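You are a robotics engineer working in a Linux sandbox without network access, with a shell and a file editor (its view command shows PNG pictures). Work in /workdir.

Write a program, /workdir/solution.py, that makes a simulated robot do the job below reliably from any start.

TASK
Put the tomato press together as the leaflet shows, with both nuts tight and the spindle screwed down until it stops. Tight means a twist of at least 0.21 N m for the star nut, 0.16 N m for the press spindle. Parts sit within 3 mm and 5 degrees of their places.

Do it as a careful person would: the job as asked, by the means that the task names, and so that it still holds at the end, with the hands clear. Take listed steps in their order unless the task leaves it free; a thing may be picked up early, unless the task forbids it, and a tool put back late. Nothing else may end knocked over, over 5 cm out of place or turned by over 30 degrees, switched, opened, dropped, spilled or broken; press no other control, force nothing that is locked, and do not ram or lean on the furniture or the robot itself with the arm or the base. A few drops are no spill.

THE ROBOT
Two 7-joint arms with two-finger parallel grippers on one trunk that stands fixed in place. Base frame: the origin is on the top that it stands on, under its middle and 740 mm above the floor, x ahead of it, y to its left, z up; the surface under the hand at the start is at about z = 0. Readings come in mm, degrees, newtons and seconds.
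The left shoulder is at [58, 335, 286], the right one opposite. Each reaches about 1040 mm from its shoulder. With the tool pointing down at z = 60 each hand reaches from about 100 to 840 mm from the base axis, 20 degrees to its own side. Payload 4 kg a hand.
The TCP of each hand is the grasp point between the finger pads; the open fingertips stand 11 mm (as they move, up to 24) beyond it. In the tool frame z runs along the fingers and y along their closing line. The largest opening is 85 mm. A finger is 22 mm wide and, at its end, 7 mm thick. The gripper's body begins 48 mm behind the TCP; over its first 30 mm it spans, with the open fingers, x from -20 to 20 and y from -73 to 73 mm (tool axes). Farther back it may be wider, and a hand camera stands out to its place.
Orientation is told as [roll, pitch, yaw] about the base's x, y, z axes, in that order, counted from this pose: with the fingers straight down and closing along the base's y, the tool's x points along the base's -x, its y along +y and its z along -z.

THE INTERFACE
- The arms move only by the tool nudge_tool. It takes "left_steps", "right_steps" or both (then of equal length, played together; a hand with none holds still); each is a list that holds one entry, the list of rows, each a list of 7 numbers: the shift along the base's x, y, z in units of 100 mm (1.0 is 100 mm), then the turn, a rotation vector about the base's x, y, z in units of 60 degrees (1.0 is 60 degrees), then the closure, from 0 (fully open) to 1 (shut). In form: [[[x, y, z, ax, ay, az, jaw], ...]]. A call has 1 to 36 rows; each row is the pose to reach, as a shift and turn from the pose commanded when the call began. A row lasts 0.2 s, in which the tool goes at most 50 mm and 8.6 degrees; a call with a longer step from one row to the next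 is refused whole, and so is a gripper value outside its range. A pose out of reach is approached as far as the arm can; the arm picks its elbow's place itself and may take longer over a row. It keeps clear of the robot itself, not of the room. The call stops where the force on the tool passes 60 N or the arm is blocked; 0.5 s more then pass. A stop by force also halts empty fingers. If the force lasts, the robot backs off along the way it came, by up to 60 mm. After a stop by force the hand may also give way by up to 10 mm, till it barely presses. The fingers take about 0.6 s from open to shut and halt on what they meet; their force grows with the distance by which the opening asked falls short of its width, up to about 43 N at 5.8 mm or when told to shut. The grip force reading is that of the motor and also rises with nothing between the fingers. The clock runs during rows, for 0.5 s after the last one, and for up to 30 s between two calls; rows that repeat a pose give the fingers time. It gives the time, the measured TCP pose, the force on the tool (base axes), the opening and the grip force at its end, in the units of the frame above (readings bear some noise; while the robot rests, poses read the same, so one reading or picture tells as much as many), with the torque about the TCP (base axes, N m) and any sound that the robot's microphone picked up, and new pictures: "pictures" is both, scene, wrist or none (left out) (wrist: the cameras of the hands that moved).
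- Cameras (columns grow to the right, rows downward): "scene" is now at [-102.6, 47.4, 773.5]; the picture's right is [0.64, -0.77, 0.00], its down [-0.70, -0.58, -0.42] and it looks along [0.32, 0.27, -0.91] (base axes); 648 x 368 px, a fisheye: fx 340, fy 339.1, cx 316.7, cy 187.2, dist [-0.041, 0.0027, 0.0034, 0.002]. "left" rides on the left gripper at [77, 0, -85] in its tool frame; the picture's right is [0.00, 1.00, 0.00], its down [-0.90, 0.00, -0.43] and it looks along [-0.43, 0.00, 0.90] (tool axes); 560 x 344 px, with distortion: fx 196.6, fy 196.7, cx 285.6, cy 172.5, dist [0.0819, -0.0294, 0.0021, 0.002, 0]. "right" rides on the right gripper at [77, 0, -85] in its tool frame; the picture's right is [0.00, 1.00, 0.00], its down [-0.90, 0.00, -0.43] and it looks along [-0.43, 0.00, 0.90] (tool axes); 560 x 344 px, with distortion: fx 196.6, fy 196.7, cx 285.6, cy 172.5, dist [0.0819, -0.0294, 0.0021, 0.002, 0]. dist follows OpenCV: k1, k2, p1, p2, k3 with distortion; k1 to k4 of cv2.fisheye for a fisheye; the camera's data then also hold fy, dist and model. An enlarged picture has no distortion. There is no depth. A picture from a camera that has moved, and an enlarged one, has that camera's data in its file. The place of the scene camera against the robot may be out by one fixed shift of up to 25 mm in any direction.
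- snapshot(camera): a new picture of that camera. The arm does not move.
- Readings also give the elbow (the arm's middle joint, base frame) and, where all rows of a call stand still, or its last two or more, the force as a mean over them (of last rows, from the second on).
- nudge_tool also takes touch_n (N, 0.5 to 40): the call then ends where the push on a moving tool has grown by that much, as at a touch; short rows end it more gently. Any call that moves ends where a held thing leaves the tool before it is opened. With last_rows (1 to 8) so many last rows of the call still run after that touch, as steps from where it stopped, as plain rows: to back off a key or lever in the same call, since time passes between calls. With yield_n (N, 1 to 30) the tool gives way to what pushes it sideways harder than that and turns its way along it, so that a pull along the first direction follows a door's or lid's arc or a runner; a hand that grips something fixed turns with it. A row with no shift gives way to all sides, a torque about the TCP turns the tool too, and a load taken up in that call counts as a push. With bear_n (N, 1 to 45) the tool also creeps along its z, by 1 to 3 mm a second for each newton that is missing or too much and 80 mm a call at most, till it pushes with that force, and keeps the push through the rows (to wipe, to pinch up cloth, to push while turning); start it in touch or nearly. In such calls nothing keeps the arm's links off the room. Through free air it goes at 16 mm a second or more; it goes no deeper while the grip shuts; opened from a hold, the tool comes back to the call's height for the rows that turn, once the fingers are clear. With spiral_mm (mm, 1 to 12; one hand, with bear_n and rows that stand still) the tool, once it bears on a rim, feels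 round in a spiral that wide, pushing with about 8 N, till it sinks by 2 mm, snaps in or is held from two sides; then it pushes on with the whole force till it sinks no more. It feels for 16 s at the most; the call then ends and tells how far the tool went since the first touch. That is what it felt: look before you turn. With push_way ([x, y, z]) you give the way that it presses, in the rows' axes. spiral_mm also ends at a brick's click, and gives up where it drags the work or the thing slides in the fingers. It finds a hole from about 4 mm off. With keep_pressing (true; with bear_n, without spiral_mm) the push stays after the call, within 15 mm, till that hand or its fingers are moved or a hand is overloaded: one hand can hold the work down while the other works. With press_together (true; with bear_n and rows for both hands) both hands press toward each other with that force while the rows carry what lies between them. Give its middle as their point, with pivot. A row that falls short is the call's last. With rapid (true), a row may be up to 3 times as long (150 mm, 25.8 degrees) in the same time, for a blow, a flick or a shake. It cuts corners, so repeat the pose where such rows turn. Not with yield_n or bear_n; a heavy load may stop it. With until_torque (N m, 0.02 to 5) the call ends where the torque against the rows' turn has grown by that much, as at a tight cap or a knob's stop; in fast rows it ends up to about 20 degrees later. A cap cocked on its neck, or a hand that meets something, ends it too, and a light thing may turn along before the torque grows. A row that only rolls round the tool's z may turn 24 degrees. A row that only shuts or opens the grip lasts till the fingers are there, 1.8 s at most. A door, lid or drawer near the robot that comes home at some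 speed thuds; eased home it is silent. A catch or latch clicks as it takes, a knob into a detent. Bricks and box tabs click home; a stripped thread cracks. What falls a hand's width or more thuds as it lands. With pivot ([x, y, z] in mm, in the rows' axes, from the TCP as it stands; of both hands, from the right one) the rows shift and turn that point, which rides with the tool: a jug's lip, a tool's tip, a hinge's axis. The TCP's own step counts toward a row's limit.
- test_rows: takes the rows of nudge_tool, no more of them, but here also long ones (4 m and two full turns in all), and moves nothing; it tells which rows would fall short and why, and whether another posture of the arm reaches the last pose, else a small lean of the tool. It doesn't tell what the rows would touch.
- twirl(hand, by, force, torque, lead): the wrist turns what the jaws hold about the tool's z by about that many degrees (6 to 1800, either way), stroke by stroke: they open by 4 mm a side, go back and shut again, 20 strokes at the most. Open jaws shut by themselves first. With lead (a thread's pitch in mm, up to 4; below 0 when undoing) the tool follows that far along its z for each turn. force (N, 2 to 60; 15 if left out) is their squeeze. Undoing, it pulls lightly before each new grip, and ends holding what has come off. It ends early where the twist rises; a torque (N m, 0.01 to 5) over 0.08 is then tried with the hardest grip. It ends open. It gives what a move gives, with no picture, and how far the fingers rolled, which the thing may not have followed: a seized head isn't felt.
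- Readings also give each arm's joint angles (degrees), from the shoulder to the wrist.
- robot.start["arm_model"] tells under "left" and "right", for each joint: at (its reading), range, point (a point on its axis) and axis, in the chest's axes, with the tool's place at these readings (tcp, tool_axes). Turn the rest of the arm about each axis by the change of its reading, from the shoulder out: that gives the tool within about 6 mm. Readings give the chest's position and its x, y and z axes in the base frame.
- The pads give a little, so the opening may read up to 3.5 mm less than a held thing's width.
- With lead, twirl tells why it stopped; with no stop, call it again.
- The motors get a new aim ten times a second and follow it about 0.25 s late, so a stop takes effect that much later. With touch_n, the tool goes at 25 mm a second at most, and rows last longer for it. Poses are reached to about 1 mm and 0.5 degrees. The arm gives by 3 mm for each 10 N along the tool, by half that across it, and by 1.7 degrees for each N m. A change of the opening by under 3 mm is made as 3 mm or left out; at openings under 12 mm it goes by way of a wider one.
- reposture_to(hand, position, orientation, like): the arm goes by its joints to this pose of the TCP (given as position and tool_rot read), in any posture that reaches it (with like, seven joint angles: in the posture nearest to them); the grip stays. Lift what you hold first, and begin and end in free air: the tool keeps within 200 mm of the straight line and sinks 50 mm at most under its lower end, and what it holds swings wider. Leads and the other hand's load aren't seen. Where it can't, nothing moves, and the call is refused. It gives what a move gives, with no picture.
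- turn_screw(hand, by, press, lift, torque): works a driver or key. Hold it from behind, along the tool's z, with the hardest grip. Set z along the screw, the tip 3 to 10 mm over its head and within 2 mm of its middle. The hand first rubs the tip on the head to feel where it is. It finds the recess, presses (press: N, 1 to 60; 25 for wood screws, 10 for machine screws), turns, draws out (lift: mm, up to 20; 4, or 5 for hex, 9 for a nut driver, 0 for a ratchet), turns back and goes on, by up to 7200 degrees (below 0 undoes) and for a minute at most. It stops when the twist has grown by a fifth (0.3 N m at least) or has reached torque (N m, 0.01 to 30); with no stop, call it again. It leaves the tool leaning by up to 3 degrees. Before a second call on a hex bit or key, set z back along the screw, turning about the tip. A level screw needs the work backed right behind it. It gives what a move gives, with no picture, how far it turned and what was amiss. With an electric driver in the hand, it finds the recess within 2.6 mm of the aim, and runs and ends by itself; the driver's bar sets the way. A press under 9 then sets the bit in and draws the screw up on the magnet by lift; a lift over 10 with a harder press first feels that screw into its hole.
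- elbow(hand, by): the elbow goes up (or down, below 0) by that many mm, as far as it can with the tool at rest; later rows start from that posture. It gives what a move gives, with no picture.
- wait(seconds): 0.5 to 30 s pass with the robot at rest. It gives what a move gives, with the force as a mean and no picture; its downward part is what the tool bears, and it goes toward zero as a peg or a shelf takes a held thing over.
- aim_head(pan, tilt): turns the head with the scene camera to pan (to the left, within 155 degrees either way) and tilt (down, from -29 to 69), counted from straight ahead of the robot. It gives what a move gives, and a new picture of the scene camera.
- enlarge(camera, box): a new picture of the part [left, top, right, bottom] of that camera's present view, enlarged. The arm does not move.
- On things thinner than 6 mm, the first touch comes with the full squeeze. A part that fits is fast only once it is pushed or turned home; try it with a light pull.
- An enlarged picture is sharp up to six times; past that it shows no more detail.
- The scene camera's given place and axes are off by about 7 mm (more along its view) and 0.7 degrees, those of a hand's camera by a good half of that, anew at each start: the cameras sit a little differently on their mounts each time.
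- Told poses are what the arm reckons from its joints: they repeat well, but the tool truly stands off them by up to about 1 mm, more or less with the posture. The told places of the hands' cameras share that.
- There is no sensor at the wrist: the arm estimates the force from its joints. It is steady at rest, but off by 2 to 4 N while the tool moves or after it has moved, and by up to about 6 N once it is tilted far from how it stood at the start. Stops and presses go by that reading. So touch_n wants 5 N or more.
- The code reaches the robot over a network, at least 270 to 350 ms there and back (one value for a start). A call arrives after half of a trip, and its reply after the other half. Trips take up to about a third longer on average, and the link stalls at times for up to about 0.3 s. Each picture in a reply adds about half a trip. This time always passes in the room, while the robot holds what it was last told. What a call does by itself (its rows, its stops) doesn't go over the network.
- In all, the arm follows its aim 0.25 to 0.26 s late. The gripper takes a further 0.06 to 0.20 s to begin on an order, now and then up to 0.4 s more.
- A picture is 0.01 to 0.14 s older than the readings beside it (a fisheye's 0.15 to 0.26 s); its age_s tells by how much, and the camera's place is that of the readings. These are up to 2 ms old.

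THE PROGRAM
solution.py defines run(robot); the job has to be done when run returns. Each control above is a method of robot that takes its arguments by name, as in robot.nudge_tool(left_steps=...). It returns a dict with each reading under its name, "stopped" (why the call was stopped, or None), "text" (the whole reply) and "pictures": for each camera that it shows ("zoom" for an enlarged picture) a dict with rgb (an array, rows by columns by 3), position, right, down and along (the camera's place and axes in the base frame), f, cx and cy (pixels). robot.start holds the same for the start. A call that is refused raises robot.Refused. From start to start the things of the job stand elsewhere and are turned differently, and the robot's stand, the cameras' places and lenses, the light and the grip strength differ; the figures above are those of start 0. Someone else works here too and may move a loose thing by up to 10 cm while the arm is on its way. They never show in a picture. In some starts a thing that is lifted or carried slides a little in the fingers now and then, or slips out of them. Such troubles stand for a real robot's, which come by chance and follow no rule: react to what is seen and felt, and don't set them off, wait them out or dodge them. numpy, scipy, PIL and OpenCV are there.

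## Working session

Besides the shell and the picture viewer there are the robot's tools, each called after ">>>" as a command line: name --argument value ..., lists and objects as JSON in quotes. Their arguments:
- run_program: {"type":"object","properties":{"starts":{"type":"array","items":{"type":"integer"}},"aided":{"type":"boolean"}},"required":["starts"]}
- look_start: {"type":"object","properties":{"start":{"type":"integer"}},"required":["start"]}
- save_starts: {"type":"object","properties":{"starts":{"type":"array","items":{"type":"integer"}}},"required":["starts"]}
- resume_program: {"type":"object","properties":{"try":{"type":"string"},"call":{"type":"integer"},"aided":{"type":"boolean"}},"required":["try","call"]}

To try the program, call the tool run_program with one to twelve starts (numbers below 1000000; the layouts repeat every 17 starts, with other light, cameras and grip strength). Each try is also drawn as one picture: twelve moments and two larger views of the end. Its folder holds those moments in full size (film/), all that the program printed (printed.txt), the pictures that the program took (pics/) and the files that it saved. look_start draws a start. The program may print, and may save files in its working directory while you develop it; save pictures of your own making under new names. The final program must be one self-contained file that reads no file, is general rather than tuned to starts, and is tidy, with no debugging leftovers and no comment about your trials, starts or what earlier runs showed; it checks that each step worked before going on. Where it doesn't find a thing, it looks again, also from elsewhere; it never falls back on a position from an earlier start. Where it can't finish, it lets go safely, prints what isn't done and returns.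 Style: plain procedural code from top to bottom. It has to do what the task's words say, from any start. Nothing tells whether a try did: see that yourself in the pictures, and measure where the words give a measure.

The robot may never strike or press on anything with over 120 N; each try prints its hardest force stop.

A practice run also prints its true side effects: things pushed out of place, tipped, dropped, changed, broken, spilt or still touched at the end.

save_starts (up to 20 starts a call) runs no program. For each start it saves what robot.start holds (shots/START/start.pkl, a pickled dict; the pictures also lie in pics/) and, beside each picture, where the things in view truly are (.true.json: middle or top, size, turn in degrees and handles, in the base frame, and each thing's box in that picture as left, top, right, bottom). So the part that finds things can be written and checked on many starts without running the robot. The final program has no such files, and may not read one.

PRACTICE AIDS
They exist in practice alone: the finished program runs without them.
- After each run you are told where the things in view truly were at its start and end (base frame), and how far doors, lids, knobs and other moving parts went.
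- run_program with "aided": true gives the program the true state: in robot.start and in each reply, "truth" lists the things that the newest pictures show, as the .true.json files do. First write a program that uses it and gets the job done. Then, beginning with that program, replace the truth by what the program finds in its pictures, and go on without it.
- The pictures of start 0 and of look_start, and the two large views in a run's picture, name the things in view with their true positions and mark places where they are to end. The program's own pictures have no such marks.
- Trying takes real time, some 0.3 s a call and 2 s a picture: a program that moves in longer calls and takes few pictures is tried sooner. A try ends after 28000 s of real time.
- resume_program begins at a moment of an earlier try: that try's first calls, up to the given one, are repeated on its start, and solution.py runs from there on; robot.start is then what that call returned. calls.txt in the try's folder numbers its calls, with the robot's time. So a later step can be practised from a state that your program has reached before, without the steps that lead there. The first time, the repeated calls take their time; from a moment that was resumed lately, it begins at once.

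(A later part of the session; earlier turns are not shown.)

```bash
cd /workdir; cat src/d_arm.py src/e_parts.py; cat src/g_look.py
```

```text
# ---------------------------------------------------------------- the arms

SIDE = {'left': 1, 'right': -1}
OTHER_HAND = {'left': 'right', 'right': 'left'}


def arm_foot(hand):
    return np.array(S['arm'][hand]['point'][0][:2])


@functools.cache
def joint_table(hand):
    """For each joint: its reading in the arm's model, a point on its axis, the axis, and that as a cross product."""
    model = S['arm'][hand]
    axes = unit(np.array(model['axis'], float))
    return [(at, np.array(point), axis, np.cross(np.eye(3), axis)) for at, point, axis in zip(model['at'], model['point'], axes)]


def forward(hand, q):
    """Tool poses, joint places and joint axes for a stack of joint angles."""
    rot, move = np.eye(3) * np.ones((len(q), 1, 1)), S['chest']
    places, axes = np.zeros((2, len(q), 7, 3))
    for j, (at, point, axis, cross) in enumerate(joint_table(hand)):
        places[:, j], axes[:, j] = rot @ point + move, rot @ axis
        a = np.radians(q[:, j] - at)[:, None, None]
        rot = rot + rot @ (np.sin(a) * cross + (1 - np.cos(a)) * (cross @ cross))
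        move = places[:, j] - rot @ point
    tool = np.eye(4) * np.ones((len(q), 1, 1))
    tool[:, :3, :3] = rot @ np.array(S['arm'][hand]['tool_axes']).T
    tool[:, :3, 3] = rot @ np.array(S['arm'][hand]['tcp']) + move
    return tool, places, axes


def solve(hand, goals, q, rounds):
    """Joint angles for the goals by least joint motion from q, as the arm itself finds them."""
    limits = np.array(S['arm'][hand]['range']) + [2, -2]
    limits[3, 0] = 14
    for n in range(rounds + 1):
        tool, places, axes = forward(hand, q)
        error = np.hstack([(goals[..., :3, 3] - tool[:, :3, 3]) / 300, np.radians(rotvec(tool, goals))])
        if n == rounds or np.abs(error).max() < 2e-4:
            return q, 300 * np.linalg.norm(error, axis=1), places
        jac = np.concatenate([np.cross(axes, tool[:, None, :3, 3] - places) / 300, axes], 2)
        step = (jac @ np.linalg.solve(np.swapaxes(jac, 1, 2) @ jac + 5e-4 * np.eye(6), error[..., None]))[..., 0]
        step *= np.minimum(1, 0.4 / np.maximum(np.abs(step).max(1, keepdims=True), 1e-9))
        q = np.clip(q + np.degrees(step), limits[:, 0], limits[:, 1])


def tool_pose(hand):
    pose = shift(*S['read'][hand + '_position'])
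    pose[:3, :3] = Rotation.from_euler('xyz', S['read'][hand + '_tool_rot'], degrees=True).as_matrix() @ DOWN[:3, :3]
    return pose


def joints(hand):
    return np.array(S['read'][hand + '_joint angles'], float)


def gap(hand):
    return S['read'][hand + '_finger_gap']


def force(hand):
    return np.array(S['read'][hand + '_wrist_force'], float)


def line(a, b, mm=46.0, degrees=8.0):
    """Poses along the straight way from a to b, without a itself."""
    rot = rotvec(a, b)
    count = int(max(1, np.ceil(distance(a, b) / mm), np.ceil(np.linalg.norm(rot) / degrees)))
    poses = []
    for part in np.arange(1, count + 1) / count:
        pose = twist(np.r_[0, 0, 0, np.radians(rot) * part]) @ a
        pose[:3, 3] = a[:3, 3] + part * (b[:3, 3] - a[:3, 3])
        poses.append(pose)
    return poses



def command(name, **arguments):
    """Work one of the robot's controls. Returns why it stopped short or was refused, if so."""
    try:
        S['read'] = getattr(S['robot'], name)(**arguments)
    except S['robot'].Refused as refusal:
        log('  REFUSED', name, refusal)  #dev
        return str(refusal)
    if S['read']['stopped'] and 'as was asked' not in S['read']['stopped']: log('  STOPPED', name, S['read']['stopped'])  #dev
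    if 'sound' in S['read']['text'] or 'heard' in S['read']['text']: log('  SOUND', S['read']['text'][-200:])  #dev
    return S['read']['stopped']


def play(hand, poses, **options):
    """Send the hand through these poses. Returns why it stopped short, if it did."""
    poses = np.array(poses)
    while len(poses):
        start = tool_pose(hand)
        rows = np.c_[(poses[:36, :3, 3] - start[:3, 3]) / 100, rotvec(start, poses[:36]) / 60]
        steps = np.diff(np.vstack([np.zeros(6), rows]), axis=0)
        allowed = (np.linalg.norm(steps[:, :3], axis=1) < 0.499) & (np.linalg.norm(steps[:, 3:], axis=1) < 0.143)
        count = np.r_[allowed, False].argmin()
        if not count:
            return 'the arm fell short'
        rows = np.c_[rows[:count], np.full(count, S['jaw'][hand])]
        stopped = command('nudge_tool', **{hand + '_steps': [rows.tolist()]}, **options)
        if stopped:
            return stopped
        poses = poses[count:]
    return None


def aim_jaws(hand, opening):
    """The opening that the hand takes up during its next move."""
    S['jaw'][hand] = float(np.clip(1 - opening / 85, 0, 1))


def set_jaws(hand, opening):
    aim_jaws(hand, opening)
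    play(hand, [tool_pose(hand)] * 2)


# ---------------------------------------------------------------- the things

FLOOR = 18.0  # the inside of the base, above the table
POCKET = 61.2  # from the base's middle to that of a pocket
POST = 135.0  # from the base's middle to a post
POST_TOP = 88.2
TABLE_DEPTH = 814.0
STRETCH = 1300.0  # the length of table, from the wall, that the press's parts are laid out on


def circle(radius, z, corners=16, x=0.0):
    return closed(ring(radius, z, corners) + x * X), Z


def base_shape():
    """x runs along the posts and the spout points along -y."""
    solids = [drum(92, 0, 32, None, '', corners=24), drum(72, 32, 42, None, '', corners=10),
              cuboid(-20, 20, -114, -88, 0, 31, None, '')]
    lines = [(ring(radius, 32.3, 24, -75)[:-1], Z) for radius in (92.3, 87.7)] + [circle(73.7, 42.5, 10)]
    for k in range(10):
        outer, tab = np.array([[67.5, -18, 42.5], [67.5, 18, 42.5]]), closed(oblong(52, 54.9, -13.2, 13.2, 42.4))
        lines += [(apply(turn(Z, 18 + 36 * k), polygon), Z) for polygon in (outer, tab)]
    for side in (1, -1):
        solids += [cuboid(side * 92, side * 151, -22.4, 22.4, 0, 13.6, None, 'h'),
                   drum(9, 13.6, POST_TOP, None, 'sh', side * POST, 16), drum(3.9, POST_TOP, 112.1, None, 'sh', side * POST, 12)]
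        lines.append((np.array([[side * 23.3, -87, 32.3], [side * 9.5, -113, 32.3]]), Z))
    tops = np.vstack([ring(80, 32.5, 16), ring(35, 42.5, 8), grid([-140, -110, 110, 140], [-14, 14], [14])])
    return make_shape(solids, lines, spots=[(tops, Z, RED)])


def yoke_shape():
    solids, lines = [drum(15.8, 39, 64, RED, corners=24)], [circle(7.7, 64)]
    for side in (1, -1):
        solids += [cuboid(side * 96, side * 150, -13.1, 13.1, 0, 11.8, RED),
                   slab([(side * x, z) for x, z in ((84, 0), (98, 0), (88, 49), (78, 55.5), (78, 40))], 11.3, RED),
                   slab([(side * x, z) for x, z in ((10, 40), (78, 40), (78, 55.5), (10, 59.8))], 11.3, RED, 'lh')]
        lines.append(circle(4.3, 11.8, 12, side * POST))
    return make_shape(solids, lines, 3)


def hoop_shape():
    """Segments of a ring; only the round edges show."""
    outer, inner = closed(ring(74.3, 0, 24)), closed(ring(55.5, 0, 24))
    sections = [np.array([a + 12 * Z, b, b + 16 * Z, a + 16 * Z]) for a, b in zip(inner, outer)]
    shape = make_shape([drum(74, 0, 16, corners=48)], [circle(55.5, 16, 48)], spots=[(ring(65, 16, 20), Z, PALE | DARK)])
    return dict(shape, solids=[loft(a, b) for a, b in zip(sections[:-1], sections[1:])])


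def stave_shape():
    """x runs across its width and z along its length. The ends are tapered, from shoulders that show only faintly."""
    body = cuboid(-16, 16, -5, 5, -46, 46, WOOD, 's')
    ends = [loft(oblong(-16, 16, -5, 5, side * 46), oblong(-14.2, 14.2, -3.2, 3.2, side * 50), edges='sh') for side in (1, -1)]
    lines = []
    for end in ends:
        for (a, b), flat, taper in zip(zip(end['low'], np.roll(end['low'], -1, 0)), body['normals'], end['normals']):
            lines += [(np.array([a, b]), flat, taper), (np.array([0.64 * a + 0.36 * b, 0.36 * a + 0.64 * b]), flat)]
    return dict(make_shape([body] + ends, lines, 1.0, most=22), solids=[cuboid(-15.9, 15.9, -4.9, 4.9, -48, 48)])


def rack_shape():
    slots = [(closed(oblong(x - 17.2, x + 17.2, y - 6, y + 6, 26)), Z) for x, y in grid(span(-96, 96, 48), [-30, 30])]
    return make_shape([cuboid(-121.7, 121.7, -48, 48, 0, 26, BROWN)], slots)


def leaflet_shape():
    """The board leans back along x from its front edge."""
    board = np.array([[0, -210, 1], [0, 210, 1], [143, 210, 265], [143, -210, 265.0]])
    margin = np.array([[143 * part, y, 265 * part] for part, y in grid([0.06, 0.35, 0.65, 0.94], [-195, -105, 0, 105, 195])])
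    return make_shape([slab([(-3, 0), (195, 0), (146, 280)], 213, None, '')], [(closed(board), Z)], 8, [(margin, Z, PALE | DARK)])


def room_shape():
    """From the table's rear corner at the wall: x runs to the railing and y into the wall."""
    outline = oblong(0, TABLE_DEPTH, -1900, 0, 0)[[0, 3, 2, 1]]
    wall, railing = cuboid(-1500, 1500, 0, 900, -100, 2000, None, ''), cuboid(TABLE_DEPTH + 15, TABLE_DEPTH + 200, -3000, 0, -100, 320, None, '')
    return make_shape([wall, railing], [(outline + 0.5 * Z, Z)], 20)


def trunk_shape():
    mast = loft(oblong(-45, 25, -18, 18, 110), oblong(-190, -50, -25, 25, 850))
    return make_shape([drum(54, 0, 85, corners=16), cuboid(-125, 72, -33, 33, 80, 115), mast], step=500)


def finger_marks():
    """Edges of the open gripper that its own camera sees."""
    marks = [[[11, 44, 6], [11, 44, -26.5], [11, 49.1, -26.5], [11, 49.1, 7.3], [11, 44, 7.3]],
             [[-11, 42.6, 6], [-11, 42.6, -20]], [[7, 42.6, 11.1], [-6, 42.6, 11.1]],
             [[11, 0, -51], [11, 7.8, -48.9], [11, 15.1, -48.9], [11, 15.1, -51.4]],
             closed(ring(1.33, 0, 8))[:, [2, 0, 1]] + [11, 33.7, -53.5]]
    return make_shape([cuboid(-1, 1, -1, 1, -200, -199, None, '')],
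                      [(np.array(mark, float) * [1, side, 1], X) for mark in marks for side in (1, -1)], 1.5)


SHAPES = dict(
    base=base_shape(), yoke=yoke_shape(), hoop=hoop_shape(), stave=stave_shape(), rack=rack_shape(),
    leaflet=leaflet_shape(), room=room_shape(), trunk=trunk_shape(), column=make_shape([drum(47, 0, 300, corners=12)], step=500),
    plate=make_shape([drum(50.5, 0, 12.2, WOOD), drum(16, 12.2, 55, WOOD), drum(6, 55, 66, None, 'ls', corners=16)],
                     [circle(4.5, 68)], 2.5),
    block=make_shape([drum(20, 0, 43, WOOD), drum(17, 43, 44.8, PALE | DARK, 'h')], step=2),
    holder=make_shape([drum(30, 0, 35, BROWN)], [circle(7.5, 35)], 3),
    nut=make_shape([drum(8.5, 0, 8, None, 'ls', corners=16), drum(14.3, 8, 22, DARK)], [circle(3.9, 22, 12)], 1.5),
    spindle=make_shape([drum(6, 0, 50, None, 'ls', corners=16), drum(10, 50, 57.4, None, '', corners=12),
                        drum(25.7, 57.4, 71.4, DARK), drum(23, 71.4, 74, DARK, 'h')], step=2))


def resting(kind, rotation, support=0.0):
    """The pose of a thing so turned, with its middle over the origin and its lowest point at the support's height."""
    middle = apply(rotation, SHAPES[kind]['middle'][None])[0]
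    return shift(-middle[0], -middle[1], support - apply(rotation, SHAPES[kind]['corners'])[:, 2].min()) @ rotation


# for each kind: a colour that it shows at a point, and the turn after which it looks the same
SIGNS = dict(base=(RED, (80, 0, 32), 360), yoke=(RED, (40, 0, 55), 180), rack=(BROWN, (0, 0, 26), 180),
             plate=(WOOD, (0, 0, 12), 0), hoop=(PALE | DARK, (65, 0, 16), 0), block=(WOOD | PALE, (0, 0, 30), 0),
             holder=(BROWN, (17, 0, 35), 0), spindle=(DARK, (0, 0, 64), 360), nut=(DARK, (0, 0, 15), 0),
             stave=(WOOD, (0, 0, 0), 180))
# the ways a kind may rest, if not just upright on the table: its tilt about x and the height of its support
LYING = 71.6
RESTS = dict(spindle=[(LYING, 0), (0, 4)], stave=[(90, 0), (90, 12), (90, 26), (0, 0)])
# the tilts at which a part may come to rest on the bare table after a fall
TOPPLED = dict(plate=[0, 129], block=[0, 90, 180], stave=[0, 90, 180], hoop=[0], yoke=[0, 86], nut=[0, 54, 90, 180], spindle=[LYING, 180])
ROUND = ('plate', 'block', 'hoop', 'holder', 'nut', 'spindle')
COUNTS = dict(base=1, yoke=1, rack=1, plate=1, hoop=1, block=1, holder=1, spindle=1, nut=2, stave=10)

MAP_SIZE = 420  # the table's map, in cells of 5 mm
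CELLS = grid(np.arange(MAP_SIZE) * 5 - 700, np.arange(MAP_SIZE) * 5 - 700, [0])

ENTRY = dict(plate=23, block=13, stave=23, hoop=12, yoke=24, nut=3, spindle=3)  # how far over its seat a part first meets the press
# the thread's pitch, the twist (N m) that leaves it safely tight, the part's height in the end and that of the fingertips that turn it
THREADS = dict(nut=dict(pitch=1.25, torque=0.32, end=POST_TOP + 12, tips=107), spindle=dict(pitch=4.0, torque=0.26, end=FLOOR + 107.5, tips=180))


def seats_for(kind, place=0):
    """The poses, in the base's frame, that a part may have in the press; place tells which pocket or post."""
    if kind == 'stave':
        return np.array([turn(Z, 18 + 36 * place) @ shift(POCKET, 0, FLOOR + 50) @ turn(Z, yaw) @ turn(X, tilt)
                         for yaw, tilt in grid([90, 270], [0, 180])])
    x, z = dict(plate=(0, FLOOR), block=(0, FLOOR + 57), hoop=(0, FLOOR + 86), yoke=(0, POST_TOP),
                nut=(POST * (1 - 2 * place), 109), spindle=(0, POST_TOP + 62))[kind]
    return np.array([shift(x, 0, z) @ turn(Z, yaw) for yaw in range(0, 360, 180 if kind == 'yoke' else 15)])


# ---------------------------------------------------------------- looking

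def camera_pose(picture):
    pose = shift(*picture['position'])
    pose[:3, :3] = np.array([picture['right'], picture['down'], picture['along']]).T
    return pose


def make_view(hand, tool, picture, opening):
    """A picture with its camera's place; 'open' marks the pixels that the hand leaves free."""
    camera = tool @ S['camera'][hand]
    view = dict(eye=camera[:3, 3], axes=camera[:3, :3], f=picture['f'], centre=np.array([picture['cx'], picture['cy']]) - 0.5,
                tone=tones(picture['rgb']), tool=tool, hand=hand)
    view['rgb'] = picture['rgb']  #dev
    view['open'] = np.pad(np.ones(np.array(picture['rgb'].shape[:2]) - 4, np.uint8), 2)
    if opening is not None:
        view['open'] &= ~covered(view, [(hand_solids(opening, 15)[:7] + [cuboid(0, 38, -24, 24, -100, -66)], tool)], 2)
    return view


def look(hand, points=None):
    """A view from the hand's camera, enlarged so far that it still holds these points."""
    lens = S['robot'].start['pictures'][hand]
    size = np.array(lens['rgb'].shape[1::-1])
    low, high = np.zeros(2), size
    if points is not None:
        local = apply(inv(tool_pose(hand) @ S['camera'][hand]), points)
        pixels = (1.03 * lens['f'] * local[:, :2] / np.maximum(local[:, 2:], 1) + [lens['cx'], lens['cy']]).clip(0, size)
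        half = size / 2 * np.clip(((np.ptp(pixels, axis=0) + 8) / size).max(), 1 / 6, 1)
        middle = ((pixels.min(0) + pixels.max(0)) / 2).clip(half, size - half)
        low, high = middle - half, middle + half
    reply = S['robot'].enlarge(camera=hand, box=np.round(np.r_[low, high]).astype(int).tolist())
    for thing in filter(None, S['held'].values()):
        thing['pose'] = tool_pose(thing['hand']) @ thing['grip']
    keep(hand, reply)  #dev
    return make_view(hand, tool_pose(hand), reply['pictures']['zoom'], gap(hand))


def true_camera(hand, picture):
    """Where the camera sits on the tool, from a picture of the open fingers."""
    view, marks = make_view(hand, tool_pose(hand), picture, None), finger_marks()
    shifts = grid(*[span(-14, 14, 0.9)] * 3)
    best = shifts[edge_scores(marks, view['tool'], shifts @ view['tool'][:3, :3].T, view, 3, 200)[0].argmax()]
    seen, support = fit(marks, view['tool'] @ shift(*best), [view], [2, 2, 2, 0.15, 0.15, 0.15], reaches=(1, 0.7, 0.5, 0.4))
    return inv(seen) @ view['tool'] @ S['camera'][hand], support
```

```bash
cd /workdir; cat src/f_move.py; cat mock.py t34.py all.sh
```

```text
# ---------------------------------------------------------------- room to move

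def bounds(thing):
    """The corners of the box round a thing, and the inverse of its pose."""
    if thing.get('bounds', [None])[0] is not thing['pose']:
        corners = apply(thing['pose'], SHAPES[thing['kind']]['corners']).astype(np.float32)
        thing['bounds'] = thing['pose'], corners.min(0), corners.max(0), inv(thing['pose']).astype(np.float32)
    return thing['bounds'][1:]


def room_at(points, skip=(), most=20):
    """How far points are from the nearest thing on the table, up to the most."""
    flat = np.ascontiguousarray(points.reshape(-1, 3).T, np.float32)
    room = np.full(flat.shape[1], most, np.float32)
    low, high = flat.min(1) - most, flat.max(1) + most
    for thing in S['things']:
        first, last, back = bounds(thing)
        if (first > high).any() or (last < low).any() or thing.get('hand') or any(thing is other for other in skip):
            continue
        near = np.flatnonzero(((flat > first[:, None] - most) & (flat < last[:, None] + most)).all(0))
        local = back[:3, :3] @ flat[:, near] + back[:3, 3:]
        for solid in SHAPES[thing['kind']]['solids'] if len(near) else []:
            close = np.flatnonzero(((local > solid['box'][0] - most) & (local < solid['box'][1] + most)).all(0))
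            apart = (solid['planes'][:, :3] @ local[:, close] - solid['planes'][:, 3:]).max(0)
            room[near[close]] = np.minimum(room[near[close]], apart)
    return room.reshape(points.shape[:-1])


def clutter_room(points):
    """How far points are from the low things of no known kind."""
    cells = (points[..., 1::-1] - CELLS[0, :2]) / 5
    return np.maximum(lookup(S['clutter'], cells), points[..., 2] - 25)


def from_rod(points, a, b):
    """How far points are from the straight line between a and b."""
    along = (((points - a) * (b - a)).sum(-1) / np.square(b - a).sum(-1)).clip(0, 1)
    return np.linalg.norm(points - a - along[..., None] * (b - a), axis=-1)


def note_rest(hand):
    """Note where an arm's links are while it waits."""
    tool, places, _ = forward(hand, joints(hand)[None])
    S['rods'][hand] = [(places[0, 1], places[0, 3], 55), (places[0, 3], places[0, 5], 55), (places[0, 5], tool[0, :3, 3], 90)]


def room_from_robot(points, hand):
    """How far points are from the other arm, where it last came to rest."""
    rods = S['rods'][OTHER_HAND[hand]]
    flat = np.ascontiguousarray(points.reshape(-1, 3).T)
    low, high = flat.min(1) - 130, flat.max(1) + 130
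    return np.min([np.full(points.shape[:-1], 99.0)]
                  + [from_rod(points, a, b) - radius for a, b, radius in rods
                     if (np.maximum(a, b) > low).all() and (np.minimum(a, b) < high).all()], 0)


def hand_room(hand, poses, opening, skip=()):
    """The least room around the hand at each of these poses."""
    points, needs = hand_points(int(round(opening)))
    points = apply(poses, points)
    room = np.minimum(room_at(points, skip, 23), clutter_room(points))
    room = np.minimum(room, room_from_robot(points[:, ::3], hand).min(1)[:, None]) - needs
    return np.minimum(room.min(1), np.where(needs > 0, points[..., 2] + 2, 99).min(1))


@functools.cache
def thing_points(kind):
    return skin(SHAPES[kind]['solids'], 9)


def load_room(hand, thing, poses, skip=()):
    """The least room around a carried thing at each of these poses of it."""
    points = apply(poses, thing_points(thing['kind']))
    return np.minimum(room_at(points, [thing, *skip]), room_from_robot(points, hand)).min(1)


def arm_room(hand, places):
    """The least room around the arm's links, for a stack of joint places."""
    parts = span(0, 1, 0.125)[:, None]
    links = [places[:, None, a] + parts * (places[:, None, b] - places[:, None, a]) for a, b in ((1, 3), (3, 5), (5, 6))]
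    points = np.concatenate(links, 1)
    own = [thing for thing in S['things'] if thing.get('arm') == hand]
    room = np.minimum(np.minimum(room_at(points, own, 80), points[..., 2]), room_from_robot(points, hand))
    column = from_rod(links[2], np.r_[arm_foot(hand), 0], np.r_[arm_foot(hand), 300]) - 47
    return np.minimum(room.min(1), column.min(1)) - 50


# ---------------------------------------------------------------- travel

SAFE_HEIGHT = 128.0  # above all that may stand loose on the table


def to_polar(hand, poses):
    """Bearing and distance from the arm's foot, height, the fingers' lean (two parts) and the roll about them."""
    out = poses[..., :2, 3] - arm_foot(hand)
    bearing = heading(out)
    local = Rotation.from_rotvec(-bearing[..., None] * Z, degrees=True).as_matrix() @ poses[..., :3, :3]
    swing = unit(np.cross(-Z, local[..., 2])) * np.degrees(np.arccos(-local[..., 2, 2:].clip(-1, 1)))
    upright = Rotation.from_rotvec(-swing, degrees=True).as_matrix() @ local
    return np.stack([bearing, np.linalg.norm(out, axis=-1), poses[..., 2, 3], swing[..., 0], swing[..., 1],
                     heading(upright[..., 0])], -1)


def from_polar(hand, polar):
    """The poses for a stack of such figures; at no roll the camera is on the outer side."""
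    polar = np.array(polar, float)
    turns = [polar[:, :1] * Z, polar[:, 3:6] * [1, 1, 0], (polar[:, 5:] + 180) * Z]
    bearing, swing, roll = (Rotation.from_rotvec(t, degrees=True).as_matrix() for t in turns)
    poses = np.tile(np.eye(4), (len(polar), 1, 1))
    poses[:, :3, :3] = bearing @ swing @ roll @ DOWN[:3, :3]
    poses[:, :3, 3] = np.r_[arm_foot(hand), 0] + bearing[:, :, 0] * polar[:, 1:2] + polar[:, 2:3] * Z
    return poses


def postures(hand, poses):
    """Elbow-up joint angles for these poses, and what each costs; a pose out of reach costs 999."""
    polar = to_polar(hand, poses)
    q = np.tile([0.0, 30, 0, 90, 0, 60, 0], (len(poses), 1))
    q[:, 0], q[:, 6] = -SIDE[hand] * polar[:, 0], -SIDE[hand] * polar[:, 5].clip(-150, 150)
    q, miss, places = solve(hand, poses, q, 14)
    limits = np.array(S['arm'][hand]['range'], float)
    limits[5, 0] = 0
    spare = np.minimum(q - limits[:, 0], limits[:, 1] - q)
    room = arm_room(hand, places)
    cost = np.maximum(0, 1 - spare / [20, 20, 100, 30, 60, 20, 25]).sum(1) + np.maximum(0, 1 - room / 25)
    return q, np.where((miss < 0.5) & (spare > [4, 4, 4, 2.2, 4, 4, 4]).all(1) & (room > 4), cost, 999)


def follows(hand, poses, q):
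    """The joint angles after these poses if the arm can follow them from q, else None."""
    q, trail = q[None], []
    for pose in poses:
        q, miss, places = solve(hand, pose, q, 4)
        if miss[0] > 1.5:
            return None
        trail.append(places[0])
    return q[0] if not trail or arm_room(hand, np.array(trail)).min() > 0 else None


def way_room(hand, poses):
    """The least room around the hand and its load at each pose."""
    room = np.minimum(hand_room(hand, poses, max(gap(hand), 85 * (1 - S['jaw'][hand]))), poses[:, 2, 3] - 20)
    thing = S['held'][hand]
    if thing:
        carried = poses @ thing['grip']
        room = np.min([room, load_room(hand, thing, carried), apply(carried, SHAPES[thing['kind']]['corners'])[..., 2].min(1)], 0)
    return room


def is_clear(hand, poses, growth=0.25):
    """Whether the hand has room on this way; it needs less near the ends if it is tight there."""
    room = way_room(hand, poses)
    needs = [min(room[end], 6) - 2 + growth * (distance(poses, poses[end]) + angle(poses, poses[end])) for end in (0, -1)]
    return (room >= np.minimum(np.minimum(*needs), 16)).all()


def lowest(hand, tool):
    """The height of the lowest point of the hand and its load."""
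    points, thing = hand_points(int(round(gap(hand))))[0], S['held'][hand]
    if thing:
        points = np.vstack([points, apply(thing['grip'], SHAPES[thing['kind']]['corners'])])
    return apply(tool, points)[:, 2].min()


def eased(fine):
    """Rows along these closely spaced poses that start and end gently."""
    length = np.r_[0, np.cumsum(np.maximum(distance(fine[:-1], fine[1:]) / 43, angle(fine[:-1], fine[1:]) / 7.2))]
    steps = np.r_[0.4, np.ones(max(0, int(np.ceil(length[-1] - 1.25)))), 0.6, 0.25]
    index = np.interp(np.cumsum(steps) / steps.sum() * length[-1], length, np.arange(len(fine)))
    return list(fine[np.round(index).astype(int)]) if length[-1] > 0.005 else []


def way_up(hand, pose, q, height):
    """The end of a straight way up from this pose, with nothing lower than the height, and the joint angles there; or None."""
    rise = height - lowest(hand, pose)
    if rise <= 0:
        return pose, q
    outward, back = unit(pose[:3, 3] * [1, 1, 0] - np.r_[arm_foot(hand), 0]), -pose[:3, 2] * [1, 1, 0]
    across = np.cross(Z, outward)
    for aside in (0 * X, back, -0.5 * outward, 0.5 * outward, 0.6 * across, -0.6 * across, 2 * back, -1.2 * outward, 1.2 * outward):
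        top = shift(*rise * (Z + aside)) @ pose
        poses = np.array([pose] + line(pose, top, 20))
        angles = follows(hand, poses, q)
        if angles is not None and is_clear(hand, poses, 0):
            return top, angles
    return None


def way_by_rows(hand, start, goal, q, like, heights):
    """The shortest clear way round the arm's foot, at one of the heights, that ends near a posture; or None."""
    first, last = to_polar(hand, start), to_polar(hand, goal)
    last[5] += 360 * np.round((first[5] - SIDE[hand] * (like[6] - q[6]) - last[5]) / 360)
    for height in heights:
        stops = [first] + [np.r_[end[:2], height, end[3:]] for end in (first, last) if height] + [last]
        poses = [pose for a, b in zip(stops[:-1], stops[1:]) for pose in eased(from_polar(hand, a + span(0, 1, 0.002)[:, None] * (b - a)))]
        if is_clear(hand, np.array([start] + poses + [goal])):
            angles = follows(hand, poses, q)
            if angles is not None and np.abs(angles - like)[[1, 3, 5]].max() < 8 and np.abs(angles - like).max() < 40:
                return poses
    return None


def way_by_joints(hand, start, goal):
    """Postures that lead from one to another, if need be by way of a raised or a folded arm; or None."""
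    stops = [[None] + [np.r_[-SIDE[hand] * to_polar(hand, forward(hand, q[None])[0][0])[0], middle, q[6]]
                       for middle in ([-2, 0, 84, 0, 88], [-24, 0, 112, 0, 92])] for q in (start, goal)]
    ways = [[q for q in (start, first, last, goal) if q is not None] for first in stops[0] for last in stops[1]]
    for way in sorted(ways, key=lambda way: np.abs(np.diff(way, axis=0)).max(1).sum()):
        legs = list(zip(way[:-1], way[1:]))
        tools, places, _ = forward(hand, np.vstack([np.linspace(a, b, 2 + int(np.abs(b - a).max() / 3)) for a, b in legs]))
        if is_clear(hand, tools) and arm_room(hand, places).min() > 0:
            return [q for a, b in legs for q in np.linspace(a, b, 2 + int(np.abs(b - a)[:6].max() / 60))[1:]]
    return None


def reposture(hand, q):
    """Move the arm by its joints. Returns whether it got there."""
    pose = forward(hand, q[None])[0][0]
    orientation = Rotation.from_matrix(pose[:3, :3] @ DOWN[:3, :3]).as_euler('xyz', degrees=True)
    return not command('reposture_to', hand=hand, position=pose[:3, 3].tolist(), orientation=orientation.tolist(), like=q.tolist())


def straight(a, b):
    return eased(np.array([a] + line(a, b, 1, 0.2)))


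def travel(hand, goal, like=None):
    """Take the hand to the goal through free air, to end near a posture. Returns whether it got there."""
    start = tool_pose(hand)
    like = postures(hand, goal[None])[0][0] if like is None else like
    poses = way_by_rows(hand, start, goal, joints(hand), like, [None])
    if poses is None:
        up, down = way_up(hand, start, joints(hand), SAFE_HEIGHT), way_up(hand, goal, like, SAFE_HEIGHT)
        if not up:
            draw_back(hand)
        if not up or not down:
            log('  no way', 'up' if not up else 'down', to_polar(hand, start), to_polar(hand, goal))  #dev
            return False
        top = max(up[0][2, 3], down[0][2, 3])
        across = way_by_rows(hand, up[0], down[0], up[1], down[1], [None, top] + [z for z in (200, 270, 350, 430) if z > top + 20])
        if across is None:
            stops = way_by_joints(hand, up[1], down[1])
            log('  by joints', stops and len(stops), joints(hand).round(), like.round())  #dev
            if not stops or play(hand, straight(start, up[0])) or not all(reposture(hand, q) for q in stops):
                return False
            poses = straight(tool_pose(hand), goal)
        else:
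            poses = straight(start, up[0]) + across + straight(down[0], goal)
    return not play(hand, poses) and distance(tool_pose(hand), goal) < 6


def go_over(hand, tool, height, back=0.0):
    """Travel to above this pose of the tool, drawn back along the fingers, with nothing lower than the height."""
    near = tool @ shift(0, 0, -back)
    q = follows(hand, line(tool, near), postures(hand, tool[None])[0][0])
    top = q is not None and way_up(hand, near, q, height)
    return bool(top) and travel(hand, *top)
"""Kinematic mock of the robot with perfect sight: runs the real planning code offline."""
from t27 import *
import dev, copy
G=vars(dev)
class Refused(Exception): pass
M=dict(verbose=False)
def publish():
    r=dict(S['read'],stopped=None,text='twist',t=M['t'])
    for h in SIDE:
        T=forward(h,M['q'][h][None])[0][0]
        r[h+'_position']=T[:3,3].tolist(); r[h+'_tool_rot']=Rotation.from_matrix(T[:3,:3]@DOWN[:3,:3]).as_euler('xyz',degrees=True).tolist()
        r[h+'_joint angles']=M['q'][h].tolist(); r[h+'_finger_gap']=M['gap'][h]
    return r
class Robot:
    Refused=Refused
    def nudge_tool(self,**k):
        h='left' if 'left_steps' in k else 'right'; rows=np.array(k[h+'_steps'][0]); T0=tool_pose(h); last=T0
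        for row in rows:
            T=twist(np.r_[0,0,0,np.radians(row[3:6]*60)])@T0; T[:3,3]=T0[:3,3]+100*row[:3]
            if 'touch_n' in k and M.get('stop') is not None and T[2,3]<M['stop']: T[2,3]=M['stop']
            q,miss,pl=solve(h,T,M['q'][h][None],6); M['q'][h]=q[0]
            if miss[0]>2: M['notes'].append('short%.0f'%miss[0])
            M['t']+=max(.2,distance(last,T)/25) if 'touch_n' in k else .2; last=T
        M['t']+=.85
        want=85*(1-rows[-1,6]); T=forward(h,M['q'][h][None])[0][0]
        if want<M['gap'][h]:
            held=S['held'][h]; w=M['gap'][h] if held else 0
            if not held and want==0 and len(rows)==2:
                for th in loose(*COUNTS):
                    for g in grips_on(th['kind']) if th['kind'] in TOPPLED and distance(th['pose'],T)<200 else []:
                        P=th['pose']@turn(Z,heading(th['pose'][2,:3])-90 if th['kind'] in ROUND and lean(th['pose'])>10 else 0)@g['pose']
                        if distance(P,T)<2 and angle(P,T)<2: w=g['width']
                if not w and len(rows)==2 and T[2,3]<50 and distance(T,press_pose())<200: w=44.8
            want=max(want,w)
        M['gap'][h]=want
        return publish()
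    def reposture_to(self,hand,position,orientation,like):
        M['nrep']=M.get('nrep',0)+1; M['t']+=1+np.abs(M['q'][hand]-like).max()/20; M['q'][hand]=np.array(like); return publish()
    def twirl(self,**k):
        M['t']+=40; return dict(publish(),stopped='torque asked')
def mock_look(hand,points=None):
    M['t']+=.5
    for th in filter(None,S['held'].values()): th['pose']=tool_pose(th['hand'])@th['grip']
def mlog(*a):
    if a[0]==' shift': M['notes'].append('shift%s'%a[1].round()[:2])
    if a[0]==' drag': M['notes'].append('drag')
    if a[0]==' pick': M['notes'].append(a[1][0]+a[2][0].upper()+str(a[5] or ''))
    if M['verbose']: print('%.0f'%M['t'],*[np.round(x,1) if isinstance(x,(float,np.ndarray)) else x for x in a])
def complete(s):
    """replace the seen parts by the truth where the survey missed or misplaced them"""
    for t in truth(s):
        k=NAMES.get(t['name'])
        if k in ('yoke','nut') and len(things(k))<COUNTS[k] and all(np.linalg.norm(middle_of(x)-t['centre'])>20 for x in things(k)):
            S['things'].append(dict(kind=k,blur=1,pose=shift(*t['centre'][:2],0)@turn(Z,t['yaw'])))
        if k=='stave' and len(things(k))<COUNTS[k] and all(np.linalg.norm(middle_of(x)-t['centre'])>15 for x in things(k)) and t['centre'][2]<7:
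            S['things'].append(dict(kind=k,blur=1,pose=shift(*t['centre'])@turn(Z,t['yaw'])@turn(X,90)))
def start(s,verbose=False):
    model(s); complete(s); M.update(t=40.,notes=[],verbose=verbose,gap=dict(left=0.,right=0.),q={h:joints(h) for h in SIDE})
    S.update(robot=Robot(),jaw=dict(left=1.,right=1.),shunned=[],dropped=[],active='left')
    G.update(look=mock_look,notice=lambda *a,**k:None,check_load=lambda h:(mock_look(h),still_held(h))[1],locate_press=lambda h,s:(mock_look(h),True)[1],search=lambda *k:M['notes'].append('search'),log=mlog,inspect=lambda h,t:(t['pose'],1.),check=lambda t:'')
    S['read']=publish()
    for h in ('right','left'):
        polar=to_polar(h,tool_pose(h)); play(h,line(tool_pose(h),from_polar(h,[[polar[0],min(polar[1],400),LOOKOUT_HEIGHT,*polar[3:]]])[0]))
    survey_()
    M['t']=40.
survey_=G['job_survey']


def wrap_(name):
    f=G[name]
    def g(hand,*a,**k):
        r=f(hand,*a,**k)
        if (r is None or r is False) and M['verbose'] and (name!='way_by_rows' or len(a[-1])>1):
            print('   NO',name,hand,*[(to_polar(hand,x).round() if x.shape==(4,4) else x.round()) if isinstance(x,np.ndarray) else x for x in a])
        return r
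    G[name]=g
for n_ in ('way_up','way_by_joints','way_by_rows','go_over','travel'): wrap_(n_)
from mock import *
def sim(s,verbose=False):
    start(s,verbose); out=[]; t0=time.time()
    for kind,place in JOB:
        t=M['t']; M['notes']=[]
        if verbose: print('STEP',kind,place)
        M['stop']=None; ok=do_step(kind,place)
        out.append(f"{kind[:2]}{M['t']-t:.0f}"+('' if M['notes'] in (['sL1','sL'],[kind[0]+'L']) else ''.join('/'+n for n in M['notes']))+('' if ok else 'FAIL'+str([middle_of(t).round().astype(int).tolist() for t in things(kind) if 'seat' not in t][:2])+('HELD' if S['held']['left'] or S['held']['right'] else '')))
        if not ok:
            th=S['held']['left'] or S['held']['right'] or (loose(kind) or [None])[0]; S['held']=dict(left=None,right=None)
            if th: th.update(hand=None,seat=seats_for(kind,place)[0]); S['seated'].append(th); follow_base()
    print(s,'cpu',round(time.time()-t0),'t',round(M['t']),'rep',M.pop('nrep',0),' '.join(out),flush=True)
for s in [int(a) for a in sys.argv[1:]]: sim(s,len(sys.argv)==2)
python3 $1 0 1 2 3 4 5 6 7 8 > /tmp/o1 2>&1 &  python3 $1 9 10 11 12 13 14 15 16 > /tmp/o2 2>&1; wait; cat /tmp/o1 /tmp/o2 | cut -c1-${2:-500}
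```

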